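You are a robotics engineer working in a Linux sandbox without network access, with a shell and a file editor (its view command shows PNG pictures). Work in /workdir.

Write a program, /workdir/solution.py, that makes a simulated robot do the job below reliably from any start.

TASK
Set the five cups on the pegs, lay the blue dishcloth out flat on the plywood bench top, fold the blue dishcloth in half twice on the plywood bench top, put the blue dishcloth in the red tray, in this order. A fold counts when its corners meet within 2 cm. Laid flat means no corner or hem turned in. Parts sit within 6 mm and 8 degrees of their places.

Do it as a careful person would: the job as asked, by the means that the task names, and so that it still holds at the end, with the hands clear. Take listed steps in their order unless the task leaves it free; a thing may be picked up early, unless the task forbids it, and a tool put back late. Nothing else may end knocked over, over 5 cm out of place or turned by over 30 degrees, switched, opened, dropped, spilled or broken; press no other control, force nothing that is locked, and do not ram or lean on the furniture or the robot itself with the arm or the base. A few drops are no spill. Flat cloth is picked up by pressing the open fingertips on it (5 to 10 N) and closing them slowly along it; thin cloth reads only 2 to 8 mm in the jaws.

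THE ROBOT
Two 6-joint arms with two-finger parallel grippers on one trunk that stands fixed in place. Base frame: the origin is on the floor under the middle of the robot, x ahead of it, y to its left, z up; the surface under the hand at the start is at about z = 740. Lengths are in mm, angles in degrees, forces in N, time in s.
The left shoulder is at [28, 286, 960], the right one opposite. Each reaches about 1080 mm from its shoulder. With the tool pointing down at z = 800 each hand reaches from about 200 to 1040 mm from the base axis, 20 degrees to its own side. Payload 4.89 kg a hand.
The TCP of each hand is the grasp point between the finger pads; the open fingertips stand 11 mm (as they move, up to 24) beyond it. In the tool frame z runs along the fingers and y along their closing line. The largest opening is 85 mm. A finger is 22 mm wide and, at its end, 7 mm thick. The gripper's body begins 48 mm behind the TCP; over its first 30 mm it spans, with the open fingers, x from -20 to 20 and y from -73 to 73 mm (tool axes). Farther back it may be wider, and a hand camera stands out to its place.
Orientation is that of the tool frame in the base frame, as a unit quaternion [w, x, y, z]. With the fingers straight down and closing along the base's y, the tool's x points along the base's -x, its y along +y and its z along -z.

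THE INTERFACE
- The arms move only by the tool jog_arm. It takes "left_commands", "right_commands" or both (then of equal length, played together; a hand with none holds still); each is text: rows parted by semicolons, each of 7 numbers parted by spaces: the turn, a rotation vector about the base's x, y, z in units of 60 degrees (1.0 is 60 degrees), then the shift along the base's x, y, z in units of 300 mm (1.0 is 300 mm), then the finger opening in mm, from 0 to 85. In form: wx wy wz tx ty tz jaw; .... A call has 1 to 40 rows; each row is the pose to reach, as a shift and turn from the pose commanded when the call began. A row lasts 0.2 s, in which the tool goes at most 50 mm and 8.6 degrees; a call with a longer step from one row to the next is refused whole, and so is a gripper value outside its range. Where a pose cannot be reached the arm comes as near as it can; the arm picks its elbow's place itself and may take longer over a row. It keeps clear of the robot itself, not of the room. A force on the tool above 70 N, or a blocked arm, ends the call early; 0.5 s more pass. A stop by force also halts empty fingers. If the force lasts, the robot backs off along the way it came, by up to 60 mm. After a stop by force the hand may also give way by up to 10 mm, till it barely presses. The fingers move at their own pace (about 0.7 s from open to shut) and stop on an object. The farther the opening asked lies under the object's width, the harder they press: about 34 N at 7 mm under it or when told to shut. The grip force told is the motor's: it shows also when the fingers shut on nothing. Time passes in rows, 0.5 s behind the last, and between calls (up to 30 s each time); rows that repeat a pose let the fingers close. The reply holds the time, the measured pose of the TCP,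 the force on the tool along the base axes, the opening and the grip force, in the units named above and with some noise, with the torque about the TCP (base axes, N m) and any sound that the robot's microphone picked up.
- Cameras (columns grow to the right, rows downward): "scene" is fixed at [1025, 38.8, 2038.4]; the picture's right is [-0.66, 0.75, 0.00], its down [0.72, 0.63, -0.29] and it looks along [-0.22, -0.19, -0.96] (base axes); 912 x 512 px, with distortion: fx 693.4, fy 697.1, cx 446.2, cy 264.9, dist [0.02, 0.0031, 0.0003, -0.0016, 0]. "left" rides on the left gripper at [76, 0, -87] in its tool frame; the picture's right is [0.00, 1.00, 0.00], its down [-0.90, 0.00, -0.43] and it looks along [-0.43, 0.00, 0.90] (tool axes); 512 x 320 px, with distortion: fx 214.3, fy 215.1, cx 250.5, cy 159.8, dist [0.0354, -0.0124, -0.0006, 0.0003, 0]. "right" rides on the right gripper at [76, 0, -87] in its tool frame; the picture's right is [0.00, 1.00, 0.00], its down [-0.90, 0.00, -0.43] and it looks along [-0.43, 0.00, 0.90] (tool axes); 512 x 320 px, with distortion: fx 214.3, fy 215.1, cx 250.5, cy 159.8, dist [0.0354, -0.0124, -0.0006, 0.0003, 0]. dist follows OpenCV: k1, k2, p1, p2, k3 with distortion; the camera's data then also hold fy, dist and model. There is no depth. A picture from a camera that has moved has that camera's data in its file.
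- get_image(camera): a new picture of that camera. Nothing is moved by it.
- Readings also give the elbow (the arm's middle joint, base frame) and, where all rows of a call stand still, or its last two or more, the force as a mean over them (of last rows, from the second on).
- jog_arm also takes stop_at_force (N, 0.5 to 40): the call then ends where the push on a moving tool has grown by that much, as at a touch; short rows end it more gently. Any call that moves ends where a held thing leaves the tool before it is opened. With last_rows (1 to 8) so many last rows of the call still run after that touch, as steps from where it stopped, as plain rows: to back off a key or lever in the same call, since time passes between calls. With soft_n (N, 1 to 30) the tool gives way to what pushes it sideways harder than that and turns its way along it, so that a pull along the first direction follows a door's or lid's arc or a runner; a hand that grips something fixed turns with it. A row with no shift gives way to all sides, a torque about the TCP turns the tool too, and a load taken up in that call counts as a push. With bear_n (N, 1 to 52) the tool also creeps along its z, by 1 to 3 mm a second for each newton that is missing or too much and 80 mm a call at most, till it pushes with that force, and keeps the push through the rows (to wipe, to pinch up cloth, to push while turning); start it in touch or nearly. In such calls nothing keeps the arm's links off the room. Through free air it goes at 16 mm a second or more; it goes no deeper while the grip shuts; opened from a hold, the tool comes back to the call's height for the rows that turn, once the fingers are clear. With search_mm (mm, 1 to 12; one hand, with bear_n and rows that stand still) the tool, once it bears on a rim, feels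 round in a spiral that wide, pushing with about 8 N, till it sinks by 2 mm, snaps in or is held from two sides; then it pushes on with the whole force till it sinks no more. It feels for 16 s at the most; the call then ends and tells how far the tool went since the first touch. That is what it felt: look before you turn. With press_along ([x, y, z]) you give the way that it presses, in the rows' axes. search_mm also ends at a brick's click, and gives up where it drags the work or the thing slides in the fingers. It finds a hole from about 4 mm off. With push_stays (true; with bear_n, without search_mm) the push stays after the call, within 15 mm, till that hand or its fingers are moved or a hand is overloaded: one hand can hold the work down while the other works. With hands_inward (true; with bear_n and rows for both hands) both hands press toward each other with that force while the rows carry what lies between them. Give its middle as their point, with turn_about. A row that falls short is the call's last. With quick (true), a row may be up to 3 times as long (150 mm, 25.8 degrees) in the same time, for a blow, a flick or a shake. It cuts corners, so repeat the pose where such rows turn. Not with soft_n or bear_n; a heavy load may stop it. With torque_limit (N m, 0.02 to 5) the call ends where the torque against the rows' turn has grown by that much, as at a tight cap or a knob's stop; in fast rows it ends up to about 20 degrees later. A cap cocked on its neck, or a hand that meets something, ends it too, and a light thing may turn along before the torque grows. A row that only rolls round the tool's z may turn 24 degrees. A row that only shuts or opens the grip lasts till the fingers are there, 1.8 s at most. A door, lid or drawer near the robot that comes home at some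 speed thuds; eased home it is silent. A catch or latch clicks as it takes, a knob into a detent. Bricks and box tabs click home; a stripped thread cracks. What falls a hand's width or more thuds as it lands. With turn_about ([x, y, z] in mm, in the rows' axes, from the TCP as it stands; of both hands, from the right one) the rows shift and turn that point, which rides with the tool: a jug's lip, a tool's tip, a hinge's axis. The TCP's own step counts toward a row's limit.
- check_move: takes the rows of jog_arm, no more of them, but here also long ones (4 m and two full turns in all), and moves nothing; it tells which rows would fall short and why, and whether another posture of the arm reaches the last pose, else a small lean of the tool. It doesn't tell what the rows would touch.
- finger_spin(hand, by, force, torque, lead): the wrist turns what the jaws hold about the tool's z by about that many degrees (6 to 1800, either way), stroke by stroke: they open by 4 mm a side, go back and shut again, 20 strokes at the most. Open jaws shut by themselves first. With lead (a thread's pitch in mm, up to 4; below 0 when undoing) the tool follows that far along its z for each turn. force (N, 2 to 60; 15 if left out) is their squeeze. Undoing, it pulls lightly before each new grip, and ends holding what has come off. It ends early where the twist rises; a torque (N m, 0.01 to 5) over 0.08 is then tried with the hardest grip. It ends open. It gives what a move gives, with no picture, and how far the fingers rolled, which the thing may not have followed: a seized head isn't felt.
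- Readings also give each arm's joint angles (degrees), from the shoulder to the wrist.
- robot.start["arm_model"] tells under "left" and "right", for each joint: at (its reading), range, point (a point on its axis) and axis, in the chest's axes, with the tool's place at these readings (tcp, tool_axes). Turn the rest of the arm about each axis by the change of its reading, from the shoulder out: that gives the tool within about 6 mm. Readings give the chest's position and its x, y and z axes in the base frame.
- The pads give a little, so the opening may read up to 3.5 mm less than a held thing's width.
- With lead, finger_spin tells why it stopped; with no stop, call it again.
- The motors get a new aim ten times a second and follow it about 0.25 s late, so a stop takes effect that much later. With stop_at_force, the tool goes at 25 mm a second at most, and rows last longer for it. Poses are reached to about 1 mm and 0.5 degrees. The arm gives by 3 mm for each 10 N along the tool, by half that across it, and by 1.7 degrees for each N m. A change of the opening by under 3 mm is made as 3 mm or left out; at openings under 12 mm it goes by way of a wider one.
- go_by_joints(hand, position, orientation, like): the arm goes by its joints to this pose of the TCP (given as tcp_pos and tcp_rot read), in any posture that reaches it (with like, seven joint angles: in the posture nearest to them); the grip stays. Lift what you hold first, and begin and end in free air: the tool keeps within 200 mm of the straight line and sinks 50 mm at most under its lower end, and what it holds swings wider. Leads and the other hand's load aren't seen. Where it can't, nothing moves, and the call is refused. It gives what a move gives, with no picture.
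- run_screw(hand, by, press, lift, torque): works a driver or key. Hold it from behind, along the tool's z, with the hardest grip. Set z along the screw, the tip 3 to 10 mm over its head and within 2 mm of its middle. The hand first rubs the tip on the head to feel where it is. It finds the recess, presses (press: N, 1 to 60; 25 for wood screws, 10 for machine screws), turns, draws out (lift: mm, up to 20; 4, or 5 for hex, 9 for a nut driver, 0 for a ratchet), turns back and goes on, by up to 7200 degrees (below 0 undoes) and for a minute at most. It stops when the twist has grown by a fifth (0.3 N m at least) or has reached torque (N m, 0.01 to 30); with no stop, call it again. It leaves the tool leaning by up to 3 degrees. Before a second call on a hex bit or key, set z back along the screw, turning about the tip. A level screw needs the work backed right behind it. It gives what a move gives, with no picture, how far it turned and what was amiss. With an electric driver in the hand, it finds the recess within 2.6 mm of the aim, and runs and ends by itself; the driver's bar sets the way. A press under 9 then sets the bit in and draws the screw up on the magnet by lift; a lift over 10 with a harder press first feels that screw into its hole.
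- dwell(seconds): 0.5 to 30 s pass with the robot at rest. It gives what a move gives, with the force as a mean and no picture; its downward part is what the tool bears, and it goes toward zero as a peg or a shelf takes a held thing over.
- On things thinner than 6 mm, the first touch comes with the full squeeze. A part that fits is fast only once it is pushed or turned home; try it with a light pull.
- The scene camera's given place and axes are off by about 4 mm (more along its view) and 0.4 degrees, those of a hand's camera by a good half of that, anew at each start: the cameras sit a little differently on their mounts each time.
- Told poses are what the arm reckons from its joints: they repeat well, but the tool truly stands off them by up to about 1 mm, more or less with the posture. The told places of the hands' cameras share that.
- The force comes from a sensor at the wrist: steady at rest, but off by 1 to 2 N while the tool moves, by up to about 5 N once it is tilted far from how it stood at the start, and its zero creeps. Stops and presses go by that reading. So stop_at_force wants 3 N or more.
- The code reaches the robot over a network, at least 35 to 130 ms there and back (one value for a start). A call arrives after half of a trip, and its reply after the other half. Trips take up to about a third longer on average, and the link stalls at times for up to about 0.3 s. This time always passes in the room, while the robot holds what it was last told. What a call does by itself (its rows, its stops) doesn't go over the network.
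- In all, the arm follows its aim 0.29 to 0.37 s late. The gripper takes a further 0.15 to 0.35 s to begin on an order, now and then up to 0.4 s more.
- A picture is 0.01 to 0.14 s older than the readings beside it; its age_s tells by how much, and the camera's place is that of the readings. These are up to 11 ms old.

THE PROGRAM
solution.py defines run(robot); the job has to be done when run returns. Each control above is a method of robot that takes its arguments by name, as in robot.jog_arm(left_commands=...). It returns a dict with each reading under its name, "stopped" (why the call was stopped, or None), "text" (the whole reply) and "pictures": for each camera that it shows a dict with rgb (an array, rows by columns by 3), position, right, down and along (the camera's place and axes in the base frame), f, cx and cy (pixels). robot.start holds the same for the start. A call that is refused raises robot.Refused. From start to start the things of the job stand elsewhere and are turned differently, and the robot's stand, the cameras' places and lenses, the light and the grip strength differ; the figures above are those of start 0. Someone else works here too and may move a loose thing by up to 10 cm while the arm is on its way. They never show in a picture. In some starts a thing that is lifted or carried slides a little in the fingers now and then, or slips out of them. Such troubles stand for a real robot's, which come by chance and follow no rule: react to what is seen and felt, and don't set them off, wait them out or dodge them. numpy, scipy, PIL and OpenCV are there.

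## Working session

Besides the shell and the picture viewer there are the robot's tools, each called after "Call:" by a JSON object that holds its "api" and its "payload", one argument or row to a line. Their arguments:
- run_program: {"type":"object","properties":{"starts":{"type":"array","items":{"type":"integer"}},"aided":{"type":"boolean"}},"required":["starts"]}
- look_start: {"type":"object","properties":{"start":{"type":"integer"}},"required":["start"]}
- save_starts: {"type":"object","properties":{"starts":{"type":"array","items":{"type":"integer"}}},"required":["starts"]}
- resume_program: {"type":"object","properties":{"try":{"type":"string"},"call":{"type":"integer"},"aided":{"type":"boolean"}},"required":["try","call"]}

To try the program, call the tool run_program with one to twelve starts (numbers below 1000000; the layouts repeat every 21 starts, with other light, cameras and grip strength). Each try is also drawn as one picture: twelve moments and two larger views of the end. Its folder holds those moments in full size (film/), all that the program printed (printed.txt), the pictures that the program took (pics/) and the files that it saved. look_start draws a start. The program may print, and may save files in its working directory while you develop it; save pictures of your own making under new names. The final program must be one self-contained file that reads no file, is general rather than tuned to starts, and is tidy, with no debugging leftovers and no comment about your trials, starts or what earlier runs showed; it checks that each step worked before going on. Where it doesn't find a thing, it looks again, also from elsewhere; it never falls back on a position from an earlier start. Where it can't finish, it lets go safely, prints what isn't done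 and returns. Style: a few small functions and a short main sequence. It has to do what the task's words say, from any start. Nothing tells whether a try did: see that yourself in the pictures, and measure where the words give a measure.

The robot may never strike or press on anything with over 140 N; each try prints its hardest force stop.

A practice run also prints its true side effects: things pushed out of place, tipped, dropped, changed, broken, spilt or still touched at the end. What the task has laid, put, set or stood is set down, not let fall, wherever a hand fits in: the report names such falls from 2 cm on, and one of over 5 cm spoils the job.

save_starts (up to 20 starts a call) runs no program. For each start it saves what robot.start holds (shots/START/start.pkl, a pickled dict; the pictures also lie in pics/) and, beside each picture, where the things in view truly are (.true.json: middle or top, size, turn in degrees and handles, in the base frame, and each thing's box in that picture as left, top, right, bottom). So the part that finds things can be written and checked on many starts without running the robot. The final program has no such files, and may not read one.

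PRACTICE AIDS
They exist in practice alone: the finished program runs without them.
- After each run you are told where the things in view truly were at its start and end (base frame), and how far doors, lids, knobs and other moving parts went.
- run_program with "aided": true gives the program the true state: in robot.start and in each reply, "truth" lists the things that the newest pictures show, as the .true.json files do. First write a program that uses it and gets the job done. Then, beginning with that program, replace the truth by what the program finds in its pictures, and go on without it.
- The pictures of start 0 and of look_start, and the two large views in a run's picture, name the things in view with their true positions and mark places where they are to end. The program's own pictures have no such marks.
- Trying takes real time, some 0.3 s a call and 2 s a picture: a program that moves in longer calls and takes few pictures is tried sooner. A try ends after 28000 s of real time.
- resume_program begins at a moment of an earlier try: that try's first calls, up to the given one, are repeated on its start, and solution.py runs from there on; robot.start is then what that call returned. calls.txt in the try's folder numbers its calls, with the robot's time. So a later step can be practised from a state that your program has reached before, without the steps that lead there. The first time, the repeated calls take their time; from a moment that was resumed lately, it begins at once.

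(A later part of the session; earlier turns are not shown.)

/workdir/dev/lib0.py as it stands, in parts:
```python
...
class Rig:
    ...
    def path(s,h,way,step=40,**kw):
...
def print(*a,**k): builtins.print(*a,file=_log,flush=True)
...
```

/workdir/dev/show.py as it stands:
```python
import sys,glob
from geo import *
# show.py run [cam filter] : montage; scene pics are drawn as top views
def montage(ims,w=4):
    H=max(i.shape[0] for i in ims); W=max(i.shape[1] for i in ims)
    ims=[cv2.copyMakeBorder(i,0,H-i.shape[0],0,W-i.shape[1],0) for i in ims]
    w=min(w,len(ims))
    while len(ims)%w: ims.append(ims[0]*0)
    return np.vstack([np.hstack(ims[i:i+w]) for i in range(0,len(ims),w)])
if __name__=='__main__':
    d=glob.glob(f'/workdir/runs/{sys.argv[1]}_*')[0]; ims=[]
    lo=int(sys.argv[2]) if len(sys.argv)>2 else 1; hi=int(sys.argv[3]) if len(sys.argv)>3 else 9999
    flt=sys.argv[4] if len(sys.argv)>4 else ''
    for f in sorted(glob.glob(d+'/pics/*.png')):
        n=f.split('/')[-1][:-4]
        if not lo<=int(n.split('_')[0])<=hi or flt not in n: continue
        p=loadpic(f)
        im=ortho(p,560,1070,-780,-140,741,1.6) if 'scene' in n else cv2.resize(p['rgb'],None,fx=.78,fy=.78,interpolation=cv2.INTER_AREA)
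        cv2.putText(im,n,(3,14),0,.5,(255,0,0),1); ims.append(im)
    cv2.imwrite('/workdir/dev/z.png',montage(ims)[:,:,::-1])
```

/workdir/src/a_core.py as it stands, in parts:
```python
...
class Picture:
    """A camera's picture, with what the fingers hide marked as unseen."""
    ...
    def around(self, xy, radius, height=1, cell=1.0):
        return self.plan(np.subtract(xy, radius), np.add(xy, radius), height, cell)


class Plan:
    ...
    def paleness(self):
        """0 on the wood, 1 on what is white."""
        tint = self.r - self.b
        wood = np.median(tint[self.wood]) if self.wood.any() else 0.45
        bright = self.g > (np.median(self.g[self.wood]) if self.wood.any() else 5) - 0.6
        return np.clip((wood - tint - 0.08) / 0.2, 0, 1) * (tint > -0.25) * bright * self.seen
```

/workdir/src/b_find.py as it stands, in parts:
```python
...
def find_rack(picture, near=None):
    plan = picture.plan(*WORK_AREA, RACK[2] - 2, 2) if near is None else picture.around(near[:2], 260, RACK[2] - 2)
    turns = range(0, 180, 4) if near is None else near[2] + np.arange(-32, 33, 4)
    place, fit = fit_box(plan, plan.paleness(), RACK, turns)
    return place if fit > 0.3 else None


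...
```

```bash
cd /workdir && ls && ls src dev runs && cat src/a_core.py
```

```text
dev
pics
runs
shots
solution.py
src
start0
dev:
e1.py
e10.py
e11.py
e12.py
e13.py
e14.py
e15.py
e16.py
e17.py
e18.py
e19.py
e2.py
e20.py
e21.py
e22.py
e3.py
e4.py
e5.py
e6.py
e7.py
e8.py
e9.py
geo.py
kin.py
lib0.py
m0.png
m1.png
m1.py
m2.png
m3.png
mk.sh
mont.py
r.sh
r2.sh
show.py
t1.py
wrap.py
z.png
z.py
z1.png
z2.py
z_0.png
z_1.png

runs:
003_start14
004_start14
005_start14
006_start14
007_start14
008_start14
009_start14
010_start14
011_start14
012_start14
013_start14
014_start14
015_start14
016_start14
017_start14
018_start14
019_start14
020_start14
021_start14
022_start14
023_start14
024_start14
025_start14
026_start14
027_start14
028_start14
029_start14
030_start14
031_start0
031_start14
031_start17

src:
a_core.py
b_find.py
c_cups.py
"""Sets the cups on their pegs, then spreads the dishcloth, folds it twice and puts it in the tray.

Places are in the base frame, in mm and degrees. A hand's pose is a vector of seven numbers: the
place of its fingertips (3), its yaw, its lean (2: where the fingers point, in degrees) and its opening.
"""
import cv2
import numpy as np
from scipy import ndimage, optimize
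from scipy.spatial.transform import Rotation

BENCH = 740.0
TIP = 24.0                      # shut fingertips beyond the TCP
ARM_AXIS = {"left": np.array([60.0, 420.0]), "right": np.array([60.0, -420.0])}
REST = {"left": (500, 230, 960), "right": (480, -560, 960)}


class Stuck(Exception):
    """A step could not be done."""


# ---------------------------------------------------------------- geometry

def norm(v):
    return float(np.linalg.norm(v))


def unit(v):
    return np.asarray(v, float) / max(norm(v), 1e-9)


def heading(degrees):
    return np.array([np.cos(np.radians(degrees)), np.sin(np.radians(degrees))])


def bearing(v):
    return float(np.degrees(np.arctan2(v[1], v[0])))


def left_of(v):
    return np.array([-v[1], v[0]])


def wrap(degrees, period=360, near=0):
    return near + (degrees - near + period / 2) % period - period / 2


def yaw_closing(direction, near=0):
    """The yaw nearest to `near` at which the fingers close along this direction."""
    return wrap(bearing(direction) - 90, 180, near)


def pose(xy, height, yaw=0, lean=(0, 0), jaw=0):
    return np.array([xy[0], xy[1], BENCH + height, yaw, lean[0], lean[1], jaw], float)


def changed(p, shift=(0, 0), rise=0, jaw=None):
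    return np.r_[p[:2] + shift, p[2] + rise, p[3:6], p[6] if jaw is None else jaw]


def leaning(lean):
    return Rotation.from_rotvec([lean[1], -lean[0], 0], degrees=True).as_matrix()


def axes(p):
    return leaning(p[4:6]) @ Rotation.from_euler("z", p[3], degrees=True).as_matrix() @ np.diag([-1.0, 1, -1])


def in_reach(hand, p):
    z = axes(p)[:, 2]
    wrist = p[:3] - (242 + TIP) * z - np.r_[ARM_AXIS[hand], 960]
    aside = np.degrees(np.arcsin(min(1, 134 / norm(wrist[:2]))))
    ahead = heading(bearing(wrist) + (aside if hand == "left" else -aside))
    wrist -= 100 * unit(np.cross(z, np.r_[left_of(ahead), 0]))
    return np.hypot(wrist[:2] @ ahead, wrist[2]) < 803


def reaching(hand, p, toward=None):
    """The pose, leant outward just as far as the arm needs to get there."""
    outward = unit(p[:2] - ARM_AXIS[hand]) if toward is None else toward
    p = p.copy()
    while not in_reach(hand, p) and p[4:6] @ outward < 60:
        p[4:6] += outward
    return p


# ---------------------------------------------------------------- the robot

class Rig:
    """The robot, moved by poses."""

    def __init__(self, robot):
        self.robot, self.reading = robot, robot.start
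        self.jaw = {hand: min(85.0, self.gap(hand)) for hand in ARM_AXIS}

    def gap(self, hand):
        return self.reading[hand + "_finger_gap"]

    def tool(self, hand):
        w, x, y, z = self.reading[hand + "_tcp_rot"]
        return np.array(self.reading[hand + "_tcp_pos"]), Rotation.from_quat([x, y, z, w]).as_matrix()

    def pose(self, hand):
        tcp, frame = self.tool(hand)
        lean = unit(frame[:2, 2]) * np.degrees(np.arccos(np.clip(-frame[2, 2], -1, 1)))
        yaw = bearing(leaning(lean).T @ frame[:, 1]) - 90
        return np.r_[tcp + TIP * frame[:, 2], wrap(yaw), lean, self.jaw[hand]]

    def text(self, hand, rows):
        tcp, frame = self.tool(hand)
        lines = []
        for p in rows:
            turn = Rotation.from_matrix(axes(p) @ frame.T).as_rotvec(degrees=True)
            shift = p[:3] - TIP * axes(p)[:, 2] - tcp
            lines.append(" ".join(f"{v:.5f}" for v in (*turn / 60, *shift / 300, np.clip(p[6], 0, 85))))
        return ";".join(lines)

    def play(self, rows, **options):
        """Plays one pose a row for each hand named; tells whether all were played."""
        for first in range(0, len(next(iter(rows.values()))), 40):
            part = {hand: poses[first:first + 40] for hand, poses in rows.items()}
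            self.reading = self.robot.jog_arm(
                **{hand + "_commands": self.text(hand, poses) for hand, poses in part.items()}, **options)
            self.jaw.update({hand: poses[-1][6] for hand, poses in part.items()})
            if self.reading["stopped"]:
                return False
        return True

    def move(self, ways, step=40, **options):
        """Takes the hands together through their lists of poses, `step` mm a row."""
        now = {hand: self.pose(hand) for hand in ways}
        rows = {hand: [] for hand in ways}
        for stage in zip(*ways.values()):
            goal = {hand: reaching(hand, p) for hand, p in zip(ways, stage)}
            count = max(max(norm(d[:3]) / step, (abs(d[3]) + norm(d[4:6])) / 7.5, 1)
                        for d in (goal[hand] - now[hand] for hand in ways))
            for hand in ways:
                now[hand][6] = goal[hand][6]
                rows[hand] += list(np.linspace(now[hand], goal[hand], int(np.ceil(count)) + 1)[1:])
            now = goal
        return self.play(rows, **options)

    def go(self, hand, *poses, **options):
        return self.move({hand: poses}, **options)

    def travel(self, hand, goal, *then, over=120):
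        """Goes to the goal from above, at least `over` mm over the bench on the way."""
        now = self.pose(hand)
        way = [changed(p, rise=BENCH + over - p[2]) for p in (now, goal) if p[2] < BENCH + over - 3]
        if not self.go(hand, *way, goal, *then) and "left the tool" not in self.reading["stopped"]:
            raise Stuck(f"the {hand} hand was stopped on its way")

    def touch(self, hand, depth, force=3):
        """Lowers the hand by `depth` at most; tells whether it met something."""
        return not self.go(hand, changed(self.pose(hand), rise=-depth), step=4, stop_at_force=force)

    def grip(self, jaw, *hands):
        self.play({hand: [changed(self.pose(hand), jaw=jaw)] * 2 for hand in hands})

    def rest(self, *hands):
        for hand in hands:
            if norm(self.pose(hand)[:3] - REST[hand]) > 20:
                self.travel(hand, pose(REST[hand], REST[hand][2] - BENCH, jaw=self.jaw[hand]))

    def picture(self, camera):
        shot = self.robot.get_image(camera=camera)["pictures"][camera]
        return Picture(shot, None if camera == "scene" else self.gap(camera))

    def look(self, hand, xy, height, yaw=0, jaw=85):
        """A picture from the hand's camera, held `height` mm straight over this place."""
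        p = pose(xy, height, yaw, -12 * heading(yaw), jaw)
        for _ in range(3):
            p[:3] = np.r_[xy, BENCH + height] - axes(p) @ [76, 0, -87 - TIP]
            p = reaching(hand, p)
        self.travel(hand, p, p, over=min(120, p[2] - BENCH))
        return self.picture(hand)


# ---------------------------------------------------------------- pictures

class Picture:
    """A camera's picture, with what the fingers hide marked as unseen."""

    def __init__(self, shot, gap=None):
        self.shot, self.rgb = shot, np.ascontiguousarray(shot["rgb"])
        self.eye = np.array(shot["position"], float)
        self.frame = np.array([shot["right"], shot["down"], shot["along"]], float)
        self.seen = np.ones(self.rgb.shape[:2], np.uint8)
        if gap is not None:
            row, column = np.indices(self.seen.shape)
            aside = np.abs(column - shot["cx"]) - gap * 0.85
            self.seen[(aside > -8) & (row > 172 + 0.55 * np.maximum(aside - 40, 0)) | (row > 290)] = 0

    def project(self, points):
        d = (np.asarray(points, float) - self.eye) @ self.frame.T
        depth = np.maximum(d[..., 2], 0.3 * np.hypot(d[..., 0], d[..., 1]))
        x, y = d[..., 0] / depth, d[..., 1] / depth
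        k1, k2, p1, p2, k3 = self.shot["dist"]
        r = np.minimum(x * x + y * y, 2.5)
        gain = 1 + r * (k1 + r * (k2 + r * k3))
        return np.stack([self.shot["cx"] + self.shot["f"] * (x * gain + 2 * p1 * x * y + p2 * (r + 2 * x * x)),
                         self.shot["cy"] + self.shot["fy"] * (y * gain + p1 * (r + 2 * y * y) + 2 * p2 * x * y)], -1)

    def plan(self, low, high, height=1, cell=1.0):
        return Plan(self, np.array(low, float), np.array(high, float), height, cell)

    def around(self, xy, radius, height=1, cell=1.0):
        return self.plan(np.subtract(xy, radius), np.add(xy, radius), height, cell)


class Plan:
    """A picture redrawn as a top view of a level plane: rows run along x, columns along y."""

    def __init__(self, picture, low, high, height, cell):
        self.low, self.cell = low, cell
        self.xy = np.stack(np.meshgrid(*[np.arange(a, b, cell) for a, b in zip(low, high)], indexing="ij"), -1)
        pixels = picture.project(np.dstack([self.xy, np.full(self.xy.shape[:2], BENCH + height)])).astype(np.float32)
        self.rgb = cv2.remap(picture.rgb, pixels, None, cv2.INTER_CUBIC)
        self.seen = cv2.remap(picture.seen, pixels, None, cv2.INTER_NEAREST) > 0
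        self.r, self.g, self.b = np.moveaxis(np.log(cv2.GaussianBlur(self.rgb.astype(np.float32), (0, 0), 0.8) + 6), 2, 0)
        self.wood = self.seen & (self.r - self.b > 0.2) & (self.r - self.b < 0.8) & (abs(self.r - self.g - 0.2) < 0.17)

    def at(self, layer, points):
        index = np.moveaxis((np.asarray(points) - self.low) / self.cell, -1, 0)
        return ndimage.map_coordinates(np.asarray(layer, np.float32), index, order=1)

    def blobs(self, mask, least):
        """The connected parts of at least `least` square mm, the largest first."""
        labels, count = ndimage.label(mask)
        sizes = np.bincount(labels.ravel(), minlength=count + 1)[1:] * self.cell ** 2
        return [labels == k + 1 for k in np.argsort(-sizes) if sizes[k] >= least]

    def opened(self, mask, size):
        return cv2.morphologyEx(mask.astype(np.uint8), cv2.MORPH_OPEN, self.disc(size)) > 0

    def grown(self, mask, size):
        return cv2.dilate(mask.astype(np.uint8), self.disc(2 * size)) > 0

    def disc(self, size):
        return cv2.getStructuringElement(cv2.MORPH_ELLIPSE, (int(size / self.cell) | 1,) * 2)

    def green(self):
        return self.seen & (self.g - self.r > 0.08) & (self.g - self.b > 0.16)

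    def red(self):
        return self.seen & (self.r - self.g > 0.5) & (self.r - self.b > 0.5)

    def paleness(self):
        """0 on the wood, 1 on what is white."""
        tint = self.r - self.b
        wood = np.median(tint[self.wood]) if self.wood.any() else 0.45
        bright = self.g > (np.median(self.g[self.wood]) if self.wood.any() else 5) - 0.6
        return np.clip((wood - tint - 0.08) / 0.2, 0, 1) * (tint > -0.25) * bright * self.seen
```

```bash
cd /workdir && cat src/b_find.py src/c_cups.py dev/wrap.py dev/mk.sh dev/m1.py
```

```text
# ---------------------------------------------------------------- the rigid things

WORK_AREA = ((560, -780), (1190, 340))
CUP = ((21, 0), (16, 40))       # radius and height of its mouth and of its base
RACK = (275, 60, 12)            # the drainer's board
PEG_PITCH = 55


def box_outline(size, out=0):
    """Points spaced along a rectangle's outline, `out` mm outside it."""
    a, b = size[0] / 2, size[1] / 2
    along, across = np.arange(8 - a, a - 7, 4), np.arange(8 - b, b - 7, 2)
    return np.vstack([np.c_[along, np.full_like(along, s * (b + out))] for s in (1, -1)]
                     + [np.c_[np.full_like(across, s * (a + out)), across] for s in (1, -1)])


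def placed(points, place):
    """Points given in a thing's own axes, with the thing at x, y and turn."""
    u = heading(place[2])
    return np.asarray(points, float) @ np.array([u, left_of(u)]) + place[:2]


def fit_box(plan, layer, size, turns):
    """Where a rectangle of this size best covers the layer: x, y and turn, and how well."""
    layer = np.where(plan.seen, layer - 0.5, 0).astype(np.float32)
    coarse = cv2.resize(layer, None, fx=plan.cell / 4, fy=plan.cell / 4, interpolation=cv2.INTER_AREA)
    reach = np.arange(-44, 45) * 4.0
    grid = np.stack(np.meshgrid(reach, reach, indexing="ij"), -1)
    best = (-np.inf, None)
    for turn in turns:
        beyond = np.maximum(abs(grid @ heading(turn)) - size[0] / 2, abs(grid @ heading(turn + 90)) - size[1] / 2)
        kernel = ((beyond < 0) * 1.0 - ((beyond > 2) & (beyond < 18))).astype(np.float32)
        score = cv2.filter2D(coarse, -1, kernel, borderType=cv2.BORDER_CONSTANT)
        index = np.unravel_index(score.argmax(), score.shape)
        if score[index] > best[0]:
            best = score[index], np.r_[plan.low + 4 * np.array(index) + 2, turn]
    inside, outside = (np.vstack([box_outline(size, s * d) for d in (1, 3, 5)]) for s in (-1, 1))

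    def misfit(place):
        return plan.at(layer, placed(outside, place)).mean() - plan.at(layer, placed(inside, place)).mean()

    found = optimize.minimize(misfit, best[1], method="Nelder-Mead",
                              options={"initial_simplex": best[1] + np.vstack([np.zeros(3), np.diag([3, 3, 2])])})
    return found.x, -found.fun


def find_rack(picture, near=None):
    plan = picture.plan(*WORK_AREA, RACK[2] - 2, 2) if near is None else picture.around(near[:2], 260, RACK[2] - 2)
    turns = range(0, 180, 4) if near is None else near[2] + np.arange(-32, 33, 4)
    place, fit = fit_box(plan, plan.paleness(), RACK, turns)
    return place if fit > 0.3 else None


def find_tray(picture):
    """The tray's x, y and turn."""
    plan = picture.plan(*WORK_AREA, 20, 2)
    for blob in plan.blobs(plan.opened(plan.red() & (plan.xy[..., 0] > 600), 10), 30000):
        centre, size, turn = cv2.minAreaRect(plan.xy[blob].astype(np.float32))
        if 185 < min(size) and max(size) < 250:
            return np.r_[centre, wrap(turn, 90)]
    return None


def cup_outline(picture, xy, foot):
    """The outline that a cup standing mouth down at this place has in a plan at its half height."""
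    turn = np.linspace(0, 2 * np.pi, 24, endpoint=False)
    rims = np.vstack([np.c_[xy[0] + r * np.cos(turn), xy[1] + r * np.sin(turn), np.full(24, BENCH + foot + z)]
                      for r, z in CUP])
    rays = rims - picture.eye
    flat = picture.eye[:2] + rays[:, :2] * ((BENCH + foot + 20 - picture.eye[2]) / rays[:, 2:])
    return cv2.moments(cv2.convexHull(flat.astype(np.float32)))


def find_cups(picture, low=WORK_AREA[0], high=WORK_AREA[1], foot=0):
    """The places of the cups that are seen whole and alone."""
    plan = picture.plan(low, high, foot + 20)
    cups = []
    for blob in plan.blobs(plan.opened(plan.green(), 9), 700):
        xy = middle = plan.xy[blob].mean(0)
        for _ in range(3):
            outline = cup_outline(picture, xy, foot)
            xy = xy + middle - np.array([outline["m10"], outline["m01"]]) / outline["m00"]
        rim = plan.grown(blob, 8) & ~blob
        if 0.7 < blob.sum() / outline["m00"] < 1.35 and plan.seen[rim].mean() > 0.85 and xy[0] > 585:
            cups.append(xy)
    return cups


# ---------------------------------------------------------------- the cups

def overviews(rig):
    """Pictures of the bench: from the fixed camera first, then from a hand at several places."""
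    yield rig.picture("scene")
    for hand, xy, height in (("right", (720, -220), 380), ("right", (720, -480), 330), ("right", (700, 30), 330)):
        yield rig.look(hand, xy, height)


def search(rig, finder, name):
    for picture in overviews(rig):
        found = finder(picture)
        if found is not None:
            return found
    raise Stuck(f"the {name} was not found")


def pegs_of(rack):
    return sorted(placed([(k * PEG_PITCH, 0) for k in range(-2, 3)], rack), key=lambda xy: -xy[1])


def inspect_rack(rig, hand, rack, jaw=85):
    """The drainer's place, seen from close by, and its free pegs from left to right."""
    for _ in range(3):
        picture = rig.look(hand, rack[:2], 200, wrap(rack[2] - 90, 180), jaw)
        found = find_rack(picture, rack)
        if found is not None and norm(found[:2] - rack[:2]) < 30:
            tops = picture.around(found[:2], 160, RACK[2] + CUP[1][1])
            ring = np.array([8 * heading(a) for a in range(0, 360, 45)])
            return found, [peg for peg in pegs_of(found) if tops.at(tops.green(), peg + ring).mean() < 0.6]
        rack = found if found is not None else search(rig, find_rack, "drainer")
    raise Stuck("the drainer could not be seen from close by")


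def loose(cups, rack):
    return [xy for xy in cups if min(norm(xy - peg) for peg in pegs_of(rack)) > 32]


def freest_yaw(picture, xy, near):
    """The yaw at which the open fingers keep farthest from the cup's neighbours."""
    plan = picture.around(xy, 90)
    others = plan.opened(plan.seen & ~plan.wood & (plan.xy[..., 0] > 590), 5)
    others &= np.linalg.norm(plan.xy - xy, axis=-1) > 29
    room = np.minimum(ndimage.distance_transform_edt(~others), 18) if others.any() else np.ones(others.shape)
    fingers = [(a, s * b) for a in (-11, 0, 11) for b in (31, 38, 46) for s in (1, -1)]
    return max(range(-90, 91, 10),
               key=lambda yaw: plan.at(room, placed(fingers, np.r_[xy, yaw])).min() - abs(wrap(yaw - near, 180)) / 90)


def take_cup(rig, hand, xy, rack):
    """Grips the cup that stands near this place and lifts it; tells whether it is held."""
    for _ in range(3):
        picture = rig.look(hand, xy, 200)
        cups = loose(find_cups(picture, xy - 170, xy + 170), rack)
        if not cups:
            return False
        aim, xy = xy, min(cups, key=lambda cup: norm(cup - xy))
        if norm(xy - aim) < 25:
            break
    grasp = pose(xy, 14, freest_yaw(picture, xy, 0), jaw=58)
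    rig.travel(hand, changed(grasp, rise=42), over=88)
    if rig.go(hand, grasp, step=5, stop_at_force=5):
        rig.grip(28, hand)
        if 30 < rig.gap(hand) < 41:
            rig.go(hand, changed(rig.pose(hand), rise=86 if xy[1] > 0 else 60), step=25)
            return rig.gap(hand) > 30
        rig.grip(58, hand)
    rig.go(hand, changed(grasp, rise=80))
    return False


def seat_cup(rig, hand, rack):
    """Lowers the held cup over the leftmost free peg; gives the drainer's place."""
    for _ in range(3):
        rack, free = inspect_rack(rig, hand, rack, jaw=28)
        if rig.gap(hand) < 30 or not free:
            break
        above = pose(free[0], 74, wrap(rack[2], 180, 75 if hand == "right" else -75), jaw=28)
        rig.go(hand, above, above)
        rig.touch(hand, 54, force=4)
        if rig.pose(hand)[2] - BENCH < 42:
            rig.grip(50, hand)
            rig.go(hand, changed(rig.pose(hand), rise=60))
            return rack
        rig.go(hand, above)
    if rig.gap(hand) > 30:
        raise Stuck("a cup would not go on its peg")
    return rack


def set_cups(rig):
    rack = search(rig, find_rack, "drainer")
    for _ in range(4):
        for picture in overviews(rig):
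            rack = found if (found := find_rack(picture, rack)) is not None else rack
            cups = sorted(loose(find_cups(picture), rack), key=lambda xy: -xy[1])
            if cups:
                break
        for xy in cups:
            hand = "right" if in_reach("right", pose(xy + 15, 100)) else "left"
            rig.rest("left" if hand == "right" else "right")
            if take_cup(rig, hand, xy, rack):
                rack = seat_cup(rig, hand, rack)
        rig.rest("left")
        rack, free = inspect_rack(rig, "right", rack)
        if not free:
            return rack
        rig.rest("right")
    raise Stuck(f"{len(free)} of the pegs have no cup")



# ---- dev wrapper
import builtins, json, time, traceback
np.set_printoptions(precision=1,suppress=True,linewidth=200)
_log=open('log.txt','w'); _truths={}
def log(*a): builtins.print(*a,file=_log,flush=True)
class Spy:
    def __init__(s,r): s.r=r; s.start=r.start; s.Refused=r.Refused; s.n=0; s.t=r.start.get('time',0); s.cloth=None
    def jog_arm(s,**k):
        s.n+=1; r=s.r.jog_arm(**k); s.t=r['time']
        for h in ('left','right'):
            if h+'_commands' in k:
                log(f"  j{s.n} t={r['time']:.0f} {h[0]} {r[h+'_tcp_pos']} gap={r[h+'_finger_gap']} g={r[h+'_gripper_force']} F={r[h+'_wrist_force']}",str(r['stopped'] or '')[:70],*['!!'+t[-110:] for t in r['text'].split('\n') if 'out of reach' in t and h in t[:6]])
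        return r
    def get_image(s,**k):
        s.n+=1; r=s.r.get_image(**k); _truths[s.n]=[t for t in r.get('truth',[]) if 'dish' in t['name'] or 'dosing' in t['name'] or 'drainer' in t['name']]
        c=[t for t in r.get('truth',[]) if 'dish' in t['name']]
        if c: s.cloth=c[0]
        log(f"  p{s.n} {k['camera']}",*([[[int(v) for v in q] for q in c[0]['own_corners']],c[0]['lies_open'],int(c[0]['top_z'])] if c and s.verbose else []))
        return r
    verbose=False
    def __getattr__(s,n): return getattr(s.r,n)
def dev(f):
    def run(robot):
        spy=Spy(robot); t0=time.time()
        try: f(spy)
        except Exception: log(traceback.format_exc()); builtins.print(traceback.format_exc()[-400:])
        json.dump(_truths,open('truths.json','w')); log('real',round(time.time()-t0),'robot',spy.t)
    return run
#!/bin/bash
cd /workdir; cat src/[a-y]_*.py dev/wrap.py "${@/#/dev/}" > solution.py; python3 -c "import ast;ast.parse(open('solution.py').read())"
@dev
def run(robot):
    rig=Rig(robot); rack=set_cups(rig); robot.verbose=True; rig.rest('right')
    plan=rig.picture('scene').plan((600,-700),(1190,-100),15,2)
    b=plan.blobs(plan.seen&(plan.b-plan.r>0.2),3000)[0]; c=plan.xy[b].mean(0)
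    rig.look('right',c,230,0); rig.look('right',c+[0,-50],185,-90)
```

```bash
cd /workdir && cat runs/031_start0/log.txt | cut -c1-170 | head -120; ls runs/031_start0 runs/031_start0/pics; cat dev/r.sh dev/r2.sh dev/mont.py
```

```text
  p1 scene
  p2 scene
  j3 t=2 l [499.9, 230.3, 984.1] gap=85.0 g=0.0 F=[0.5, 0.2, 0.3] 
  j4 t=6 r [700.4, 50.3, 838.7] gap=85.0 g=0.0 F=[0.8, 0.0, -0.2] 
  p5 right
  j6 t=9 r [641.4, 53.4, 820.4] gap=58.4 g=0.1 F=[0.6, -0.3, 0.2] 
  j7 t=11 r [641.8, 53.8, 777.6] gap=58.4 g=0.0 F=[-0.3, -0.1, 0.6] 
  j8 t=14 r [641.8, 53.8, 777.6] gap=34.6 g=31.5 F=[-0.2, -0.3, 0.4] 
  j9 t=15 r [641.7, 54.0, 863.9] gap=34.6 g=31.6 F=[0.1, -0.1, 0.0] 
  j10 t=17 r [785.2, -136.2, 839.2] gap=34.6 g=31.5 F=[0.9, 0.9, -0.5] 
  p11 right
  j12 t=21 r [723.5, -19.9, 838.1] gap=34.6 g=31.9 F=[0.4, -0.5, -0.4] 
  j13 t=25 r [723.1, -20.2, 790.6] gap=37.1 g=33.8 F=[0.2, 0.0, -0.2] stopped in row 14 (right hand): the force on the tool changed by as mu
  j14 t=26 r [723.2, -20.2, 790.7] gap=50.0 g=0.0 F=[0.3, 0.1, -0.2] 
  j15 t=28 r [723.7, -19.7, 851.5] gap=50.0 g=0.1 F=[0.2, 0.0, -0.7] 
  j16 t=32 r [686.5, -24.6, 838.6] gap=85.0 g=0.0 F=[0.9, 0.7, -0.5] 
  p17 right
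  j18 t=33 r [625.9, -20.6, 820.5] gap=58.1 g=0.1 F=[0.3, -0.5, -0.1] 
  j19 t=36 r [625.7, -21.3, 777.9] gap=58.1 g=0.1 F=[0.2, -0.3, 0.1] 
  j20 t=38 r [626.4, -21.8, 778.2] gap=34.3 g=27.6 F=[0.1, 0.0, 0.2] 
  j21 t=40 r [626.3, -21.9, 837.6] gap=34.3 g=27.9 F=[0.3, -0.1, -0.4] 
  j22 t=42 r [781.8, -128.4, 839.3] gap=34.3 g=28.0 F=[0.6, 0.6, -0.4] 
  p23 right
  j24 t=46 r [722.6, -84.0, 837.5] gap=34.3 g=27.4 F=[0.5, -0.4, -0.2] 
  j25 t=49 r [723.2, -83.8, 790.2] gap=36.8 g=33.6 F=[0.2, 0.2, 1.2] stopped in row 14 (right hand): the force on the tool changed by as mu
  j26 t=51 r [723.1, -83.8, 790.3] gap=50.0 g=0.0 F=[-0.2, -0.1, 0.3] 
  j27 t=52 r [723.1, -83.7, 850.0] gap=50.0 g=0.0 F=[0.0, -0.4, -0.3] 
  j28 t=56 r [705.6, -204.2, 839.4] gap=84.7 g=0.1 F=[0.8, 1.0, -0.4] 
  p29 right
  j30 t=58 r [645.8, -202.5, 820.1] gap=58.1 g=0.1 F=[0.1, 0.0, -0.4] 
  j31 t=60 r [645.4, -201.9, 778.0] gap=58.1 g=0.1 F=[0.1, -0.2, 0.1] 
  j32 t=63 r [645.3, -202.0, 778.0] gap=35.3 g=31.5 F=[0.1, 0.0, 0.0] 
  j33 t=64 r [645.0, -202.0, 837.3] gap=35.3 g=31.5 F=[0.3, -0.6, -0.3] 
  j34 t=66 r [780.6, -137.2, 839.3] gap=35.3 g=31.7 F=[0.7, 0.6, -0.3] 
  p35 right
  j36 t=70 r [723.0, -141.6, 837.9] gap=35.3 g=31.2 F=[0.4, 0.0, -0.1] 
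  j37 t=73 r [723.8, -140.7, 790.4] gap=38.1 g=33.6 F=[0.6, 0.1, 1.3] stopped in row 14 (right hand): the force on the tool changed by as mu
  j38 t=75 r [723.7, -140.8, 790.4] gap=49.7 g=0.1 F=[0.2, -0.3, 0.2] 
  j39 t=76 r [723.4, -140.7, 850.8] gap=49.7 g=0.1 F=[0.0, 0.0, -0.3] 
  j40 t=80 r [709.1, -365.5, 839.0] gap=85.0 g=0.0 F=[1.2, 0.7, 0.0] 
  p41 right
  j42 t=82 r [648.5, -364.4, 819.5] gap=58.4 g=0.0 F=[0.3, -0.2, 0.0] 
  j43 t=85 r [648.9, -364.2, 778.3] gap=58.4 g=0.0 F=[0.2, -0.3, 0.1] 
  j44 t=87 r [648.9, -364.2, 778.4] gap=34.6 g=31.1 F=[0.1, -0.1, -0.1] 
  j45 t=89 r [648.4, -364.3, 837.8] gap=34.6 g=31.1 F=[0.1, -0.3, -0.2] 
  j46 t=91 r [779.2, -139.2, 839.8] gap=34.6 g=30.9 F=[0.7, 0.3, -0.2] 
  p47 right
  j48 t=95 r [723.8, -197.4, 837.7] gap=34.6 g=31.0 F=[0.1, 0.4, -0.4] 
  j49 t=99 r [724.1, -196.6, 790.8] gap=37.4 g=33.5 F=[1.0, 0.4, 1.1] stopped in row 14 (right hand): the force on the tool changed by as mu
  j50 t=100 r [724.1, -196.6, 790.8] gap=50.4 g=0.0 F=[0.4, 0.2, 0.1] 
  j51 t=102 r [724.3, -197.4, 850.8] gap=50.4 g=0.0 F=[0.0, -0.1, -0.4] 
  j52 t=105 r [829.7, -429.0, 838.9] gap=85.0 g=0.1 F=[0.7, 1.1, -0.3] 
  p53 right
  j54 t=107 r [842.1, -362.3, 839.1] gap=85.0 g=0.2 F=[0.9, 0.2, -0.5] 
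  p55 right
  j56 t=109 r [785.1, -366.5, 820.3] gap=58.4 g=0.2 F=[0.1, -0.2, 0.0] 
  j57 t=112 r [785.2, -366.7, 778.1] gap=58.4 g=0.1 F=[0.1, -0.3, 0.5] 
  j58 t=114 r [785.2, -366.7, 777.6] gap=35.3 g=31.3 F=[0.4, 0.2, 0.1] 
  j59 t=116 r [784.9, -366.3, 837.8] gap=35.3 g=31.3 F=[0.5, 0.3, -0.4] 
  j60 t=118 r [777.8, -139.8, 839.0] gap=35.3 g=31.1 F=[0.8, 0.3, -0.7] 
  p61 right
  j62 t=122 r [723.6, -254.3, 838.4] gap=35.3 g=31.1 F=[0.3, -0.1, -0.3] 
  j63 t=125 r [723.4, -253.8, 789.5] gap=37.4 g=33.9 F=[0.2, 0.7, 0.9] stopped in row 14 (right hand): the force on the tool changed by as mu
  j64 t=127 r [723.3, -253.9, 789.5] gap=50.8 g=0.1 F=[0.0, 0.2, 0.0] 
  j65 t=128 r [723.7, -254.4, 849.8] gap=50.8 g=0.1 F=[0.4, -0.3, -0.5] 
  j66 t=132 r [775.7, -142.2, 838.8] gap=85.0 g=0.1 F=[1.0, 0.3, -0.4] 
  p67 right
  j68 t=133 r [774.5, -106.6, 839.5] gap=85.0 g=0.1 F=[0.8, -0.1, -0.6] 
  p69 right
  j70 t=138 r [480.1, -560.2, 983.6] gap=85.0 g=0.0 F=[0.5, -0.1, 0.0] 
  p71 scene
  j72 t=141 r [776.2, -220.1, 1018.8] gap=85.0 g=0.0 F=[0.9, 0.2, -0.2] 
  p73 right
  j74 t=144 r [776.7, -480.4, 969.8] gap=85.0 g=0.0 F=[1.2, 0.9, -0.3] 
  p75 right
  j76 t=148 r [758.3, 32.1, 970.2] gap=85.0 g=0.1 F=[0.7, 0.3, -0.5] 
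  p77 right
  j78 t=150 r [775.3, -139.4, 839.2] gap=85.0 g=0.0 F=[1.0, 0.7, -0.6] 
  p79 right
  j80 t=152 r [774.9, -107.2, 838.8] gap=85.0 g=0.1 F=[1.1, 0.1, -0.5] 
  p81 right
  j82 t=156 r [479.5, -560.6, 984.4] gap=85.0 g=0.1 F=[0.5, 0.1, -0.5] 
  p83 scene
  j84 t=160 r [776.5, -219.5, 1018.9] gap=85.0 g=0.0 F=[0.6, 0.4, -0.2] 
  p85 right
  j86 t=164 r [776.8, -479.8, 969.5] gap=85.0 g=0.1 F=[0.9, 0.9, -0.6] 
  p87 right
  j88 t=167 r [759.2, 32.6, 970.7] gap=85.0 g=0.0 F=[1.0, 0.3, 0.0] 
  p89 right
  j90 t=170 r [774.9, -140.0, 838.9] gap=85.0 g=0.2 F=[0.7, 0.9, 0.0] 
  p91 right
  j92 t=171 r [773.9, -107.5, 839.5] gap=85.0 g=0.1 F=[1.0, 0.2, 0.0] 
  p93 right
  j94 t=176 r [479.8, -559.6, 983.9] gap=85.0 g=0.0 F=[-0.2, -0.1, 0.0] 
  p95 scene
  j96 t=180 r [776.8, -221.3, 1019.3] gap=85.0 g=0.1 F=[0.9, 0.8, -0.3] 
  p97 right
  j98 t=183 r [775.8, -480.2, 969.0] gap=85.0 g=0.1 F=[0.8, 0.9, -0.8] 
  p99 right
  j100 t=187 r [759.0, 32.3, 970.6] gap=85.0 g=0.0 F=[0.9, 0.4, -0.6] 
  p101 right
  j102 t=189 r [774.7, -139.8, 839.2] gap=85.0 g=0.1 F=[0.7, 0.7, -0.4] 
  p103 right
  j104 t=194 r [479.4, -560.2, 983.7] gap=85.0 g=0.0 F=[0.3, -0.6, 0.1] 
Traceback (most recent call last):
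  File "solution.py", line 479, in run
    try: f(spy)
         ~^^^^^
  File "solution.py", line 485, in run
    rig=Rig(robot); rack=set_cups(rig); robot.verbose=True; rig.rest('right')
                         ~~~~~~~~^^^^^
  File "solution.py", line 451, in set_cups
    raise Stuck(f"{len(free)} of the pegs have no cup")
<run_path>.Stuck: 3 of the pegs have no cup

real 143 robot 193.6
runs/031_start0:
calls.txt
film
film.png
log.txt
pics
printed.txt
solution.py
truths.json

runs/031_start0/pics:
000_left.json
000_left.png
000_right.json
000_right.png
000_scene.json
000_scene.png
001_scene.json
001_scene.png
002_scene.json
002_scene.png
006_right.json
006_right.png
014_right.json
014_right.png
022_right.json
022_right.png
029_right.json
029_right.png
038_right.json
038_right.png
045_right.json
045_right.png
054_right.json
054_right.png
061_right.json
061_right.png
069_right.json
069_right.png
072_right.json
072_right.png
079_right.json
079_right.png
087_right.json
087_right.png
089_right.json
089_right.png
092_scene.json
092_scene.png
094_right.json
094_right.png
096_right.json
096_right.png
099_right.json
099_right.png
101_right.json
101_right.png
103_right.json
103_right.png
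106_scene.json
106_scene.png
108_right.json
108_right.png
110_right.json
110_right.png
113_right.json
113_right.png
115_right.json
115_right.png
117_right.json
117_right.png
119_scene.json
119_scene.png
121_right.json
121_right.png
123_right.json
123_right.png
126_right.json
126_right.png
128_right.json
128_right.png
#!/bin/bash
# r.sh run [first picture] : montage + log
cd /workdir/dev; python3 show.py $1 ${2:-1} ${3:-9999} $4; cat ../runs/$1*/log.txt | sed 's/\.0\b//g' | grep -v "^touch\|^carry"; tail -1 ../runs/$1*/calls.txt
#!/bin/bash
cd /workdir/dev; i=0; for r in $1; do ./r.sh $r $2 $3 $4; cp z.png z_$i.png; i=$((i+1)); done
python3 -c "
import cv2,numpy as np
a=[cv2.imread(f'z_{k}.png') for k in range($i)]; W=max(x.shape[1] for x in a)
cv2.imwrite('z.png',np.vstack([cv2.copyMakeBorder(x,0,4,0,W-x.shape[1],0) for x in a]))"
import pickle,numpy as np,cv2,json
for g in range(4):
    ims=[]
    for s in range(g*6,g*6+6):
        d=pickle.load(open(f'shots/{s}/start.pkl','rb'))
        im=d['pictures']['scene']['rgb'].copy()
        cv2.putText(im,str(s),(10,30),0,1,(255,0,0),2)
        ims.append(im)
    m=np.vstack([np.hstack(ims[i:i+2]) for i in (0,2,4)])
    cv2.imwrite(f'dev/m{g}.png',m[:,:,::-1])
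for s in range(40):
    d=pickle.load(open(f'shots/{s}/start.pkl','rb'))
    t=json.load(open(f'shots/{s}/pics/000_scene.true.json'))['things']
    print(s,'L',d['left_tcp_pos'],'R',d['right_tcp_pos'],'cam',d['pictures']['scene']['position'], d['chest position'])
    if s>22: continue
    for th in t:
        if th['name'] in('cup drainer','plywood bench top','cloth tray') or 'cloth' in th['name']:
            print('    ',{k:v for k,v in th.items() if k not in('box','corners')})
    print('    ',[ (th['name'],th['centre'][:2],th['size'],th['tilt']) for th in t if 'cup' in th['name'] and 'drainer' not in th['name']][0], [th['centre'][:2] for th in t if 'cup' in th['name'] and 'drainer' not in th['name']])
```

```bash
cd /workdir && cat > dev/off.py <<'E'
# offline helpers
import glob,json,pickle,os,sys
_src=''.join(open(f).read() for f in sorted(glob.glob('/workdir/src/[a-y]_*.py')))
exec(compile(_src,'src','exec'),globals())
np.set_printoptions(precision=1,suppress=True,linewidth=200)
def load(path,gap=85):
    j=json.load(open(path[:-4]+'.json')); j['rgb']=cv2.imread(path)[:,:,::-1].copy()
    j.setdefault('f',j.get('fx'))
    return Picture(j,None if 'scene' in os.path.basename(path) else gap)
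def grid(ims,cols,name='/workdir/dev/z.png'):
    H=max(i.shape[0] for i in ims); W=max(i.shape[1] for i in ims)
    ims=[np.dstack([i]*3) if i.ndim==2 else i for i in ims]
    ims=[cv2.copyMakeBorder(np.ascontiguousarray(i).astype(np.uint8),0,H-i.shape[0]+2,0,W-i.shape[1]+2,0) for i in ims]
    while len(ims)%cols: ims.append(np.zeros_like(ims[0]))
    cv2.imwrite(name,np.vstack([np.hstack(ims[k:k+cols]) for k in range(0,len(ims),cols)])[:,:,::-1])
def up(a): return np.ascontiguousarray(a[::-1,::-1])   # plan -> x up, y left
E
cat runs/031_start0/pics/014_right.json | head -50 | tr -d '\n '; echo
cat > dev/z.py <<'E'
from off import *
ims=[]
for n,g in (('014',34),('029',34),('087',85),('089',85)):
    p=load(f'../runs/031_start0/pics/{n}_right.png',g)
    r=find_rack(p,np.array([725,-137,90.])); print(r)
    pl=p.around((725,-137),220,10)
    ims+= [p.rgb,up(pl.paleness()*255)]
grid(ims,4)
E
cd dev && python3 z.py; python3 -c "
import json;t=json.load(open('../shots/0/pics/000_scene.true.json'))['things'];print([x for x in t if 'drainer' in x['name']])"
```

```text
{"position":[728.3,-136.2,940.5],"right":[-0.0276,0.9996,-0.0045],"down":[0.9707,0.0279,0.2387],"along":[0.2387,0.0023,-0.9711],"f":214.3,"cx":250.5,"cy":159.8,"fy":215.1,"dist":[0.0354,-0.0124,-0.0006,0.0003,0],"model":"radial","age_s":0.042}
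[ 725.6 -129.8   91.1]
[ 724.5 -139.1   91.6]
[ 718. -108.   91.]
[ 718.1 -118.5   91. ]
[{'name': 'cup drainer', 'centre': [729.0, -135.0, 761.0], 'size': [275.0, 60.0, 42.0], 'yaw': -89.0, 'tilt': 0, 'foot_top_z': [740.0, 782.0], 'box': [416, 235, 545, 347]}]
```

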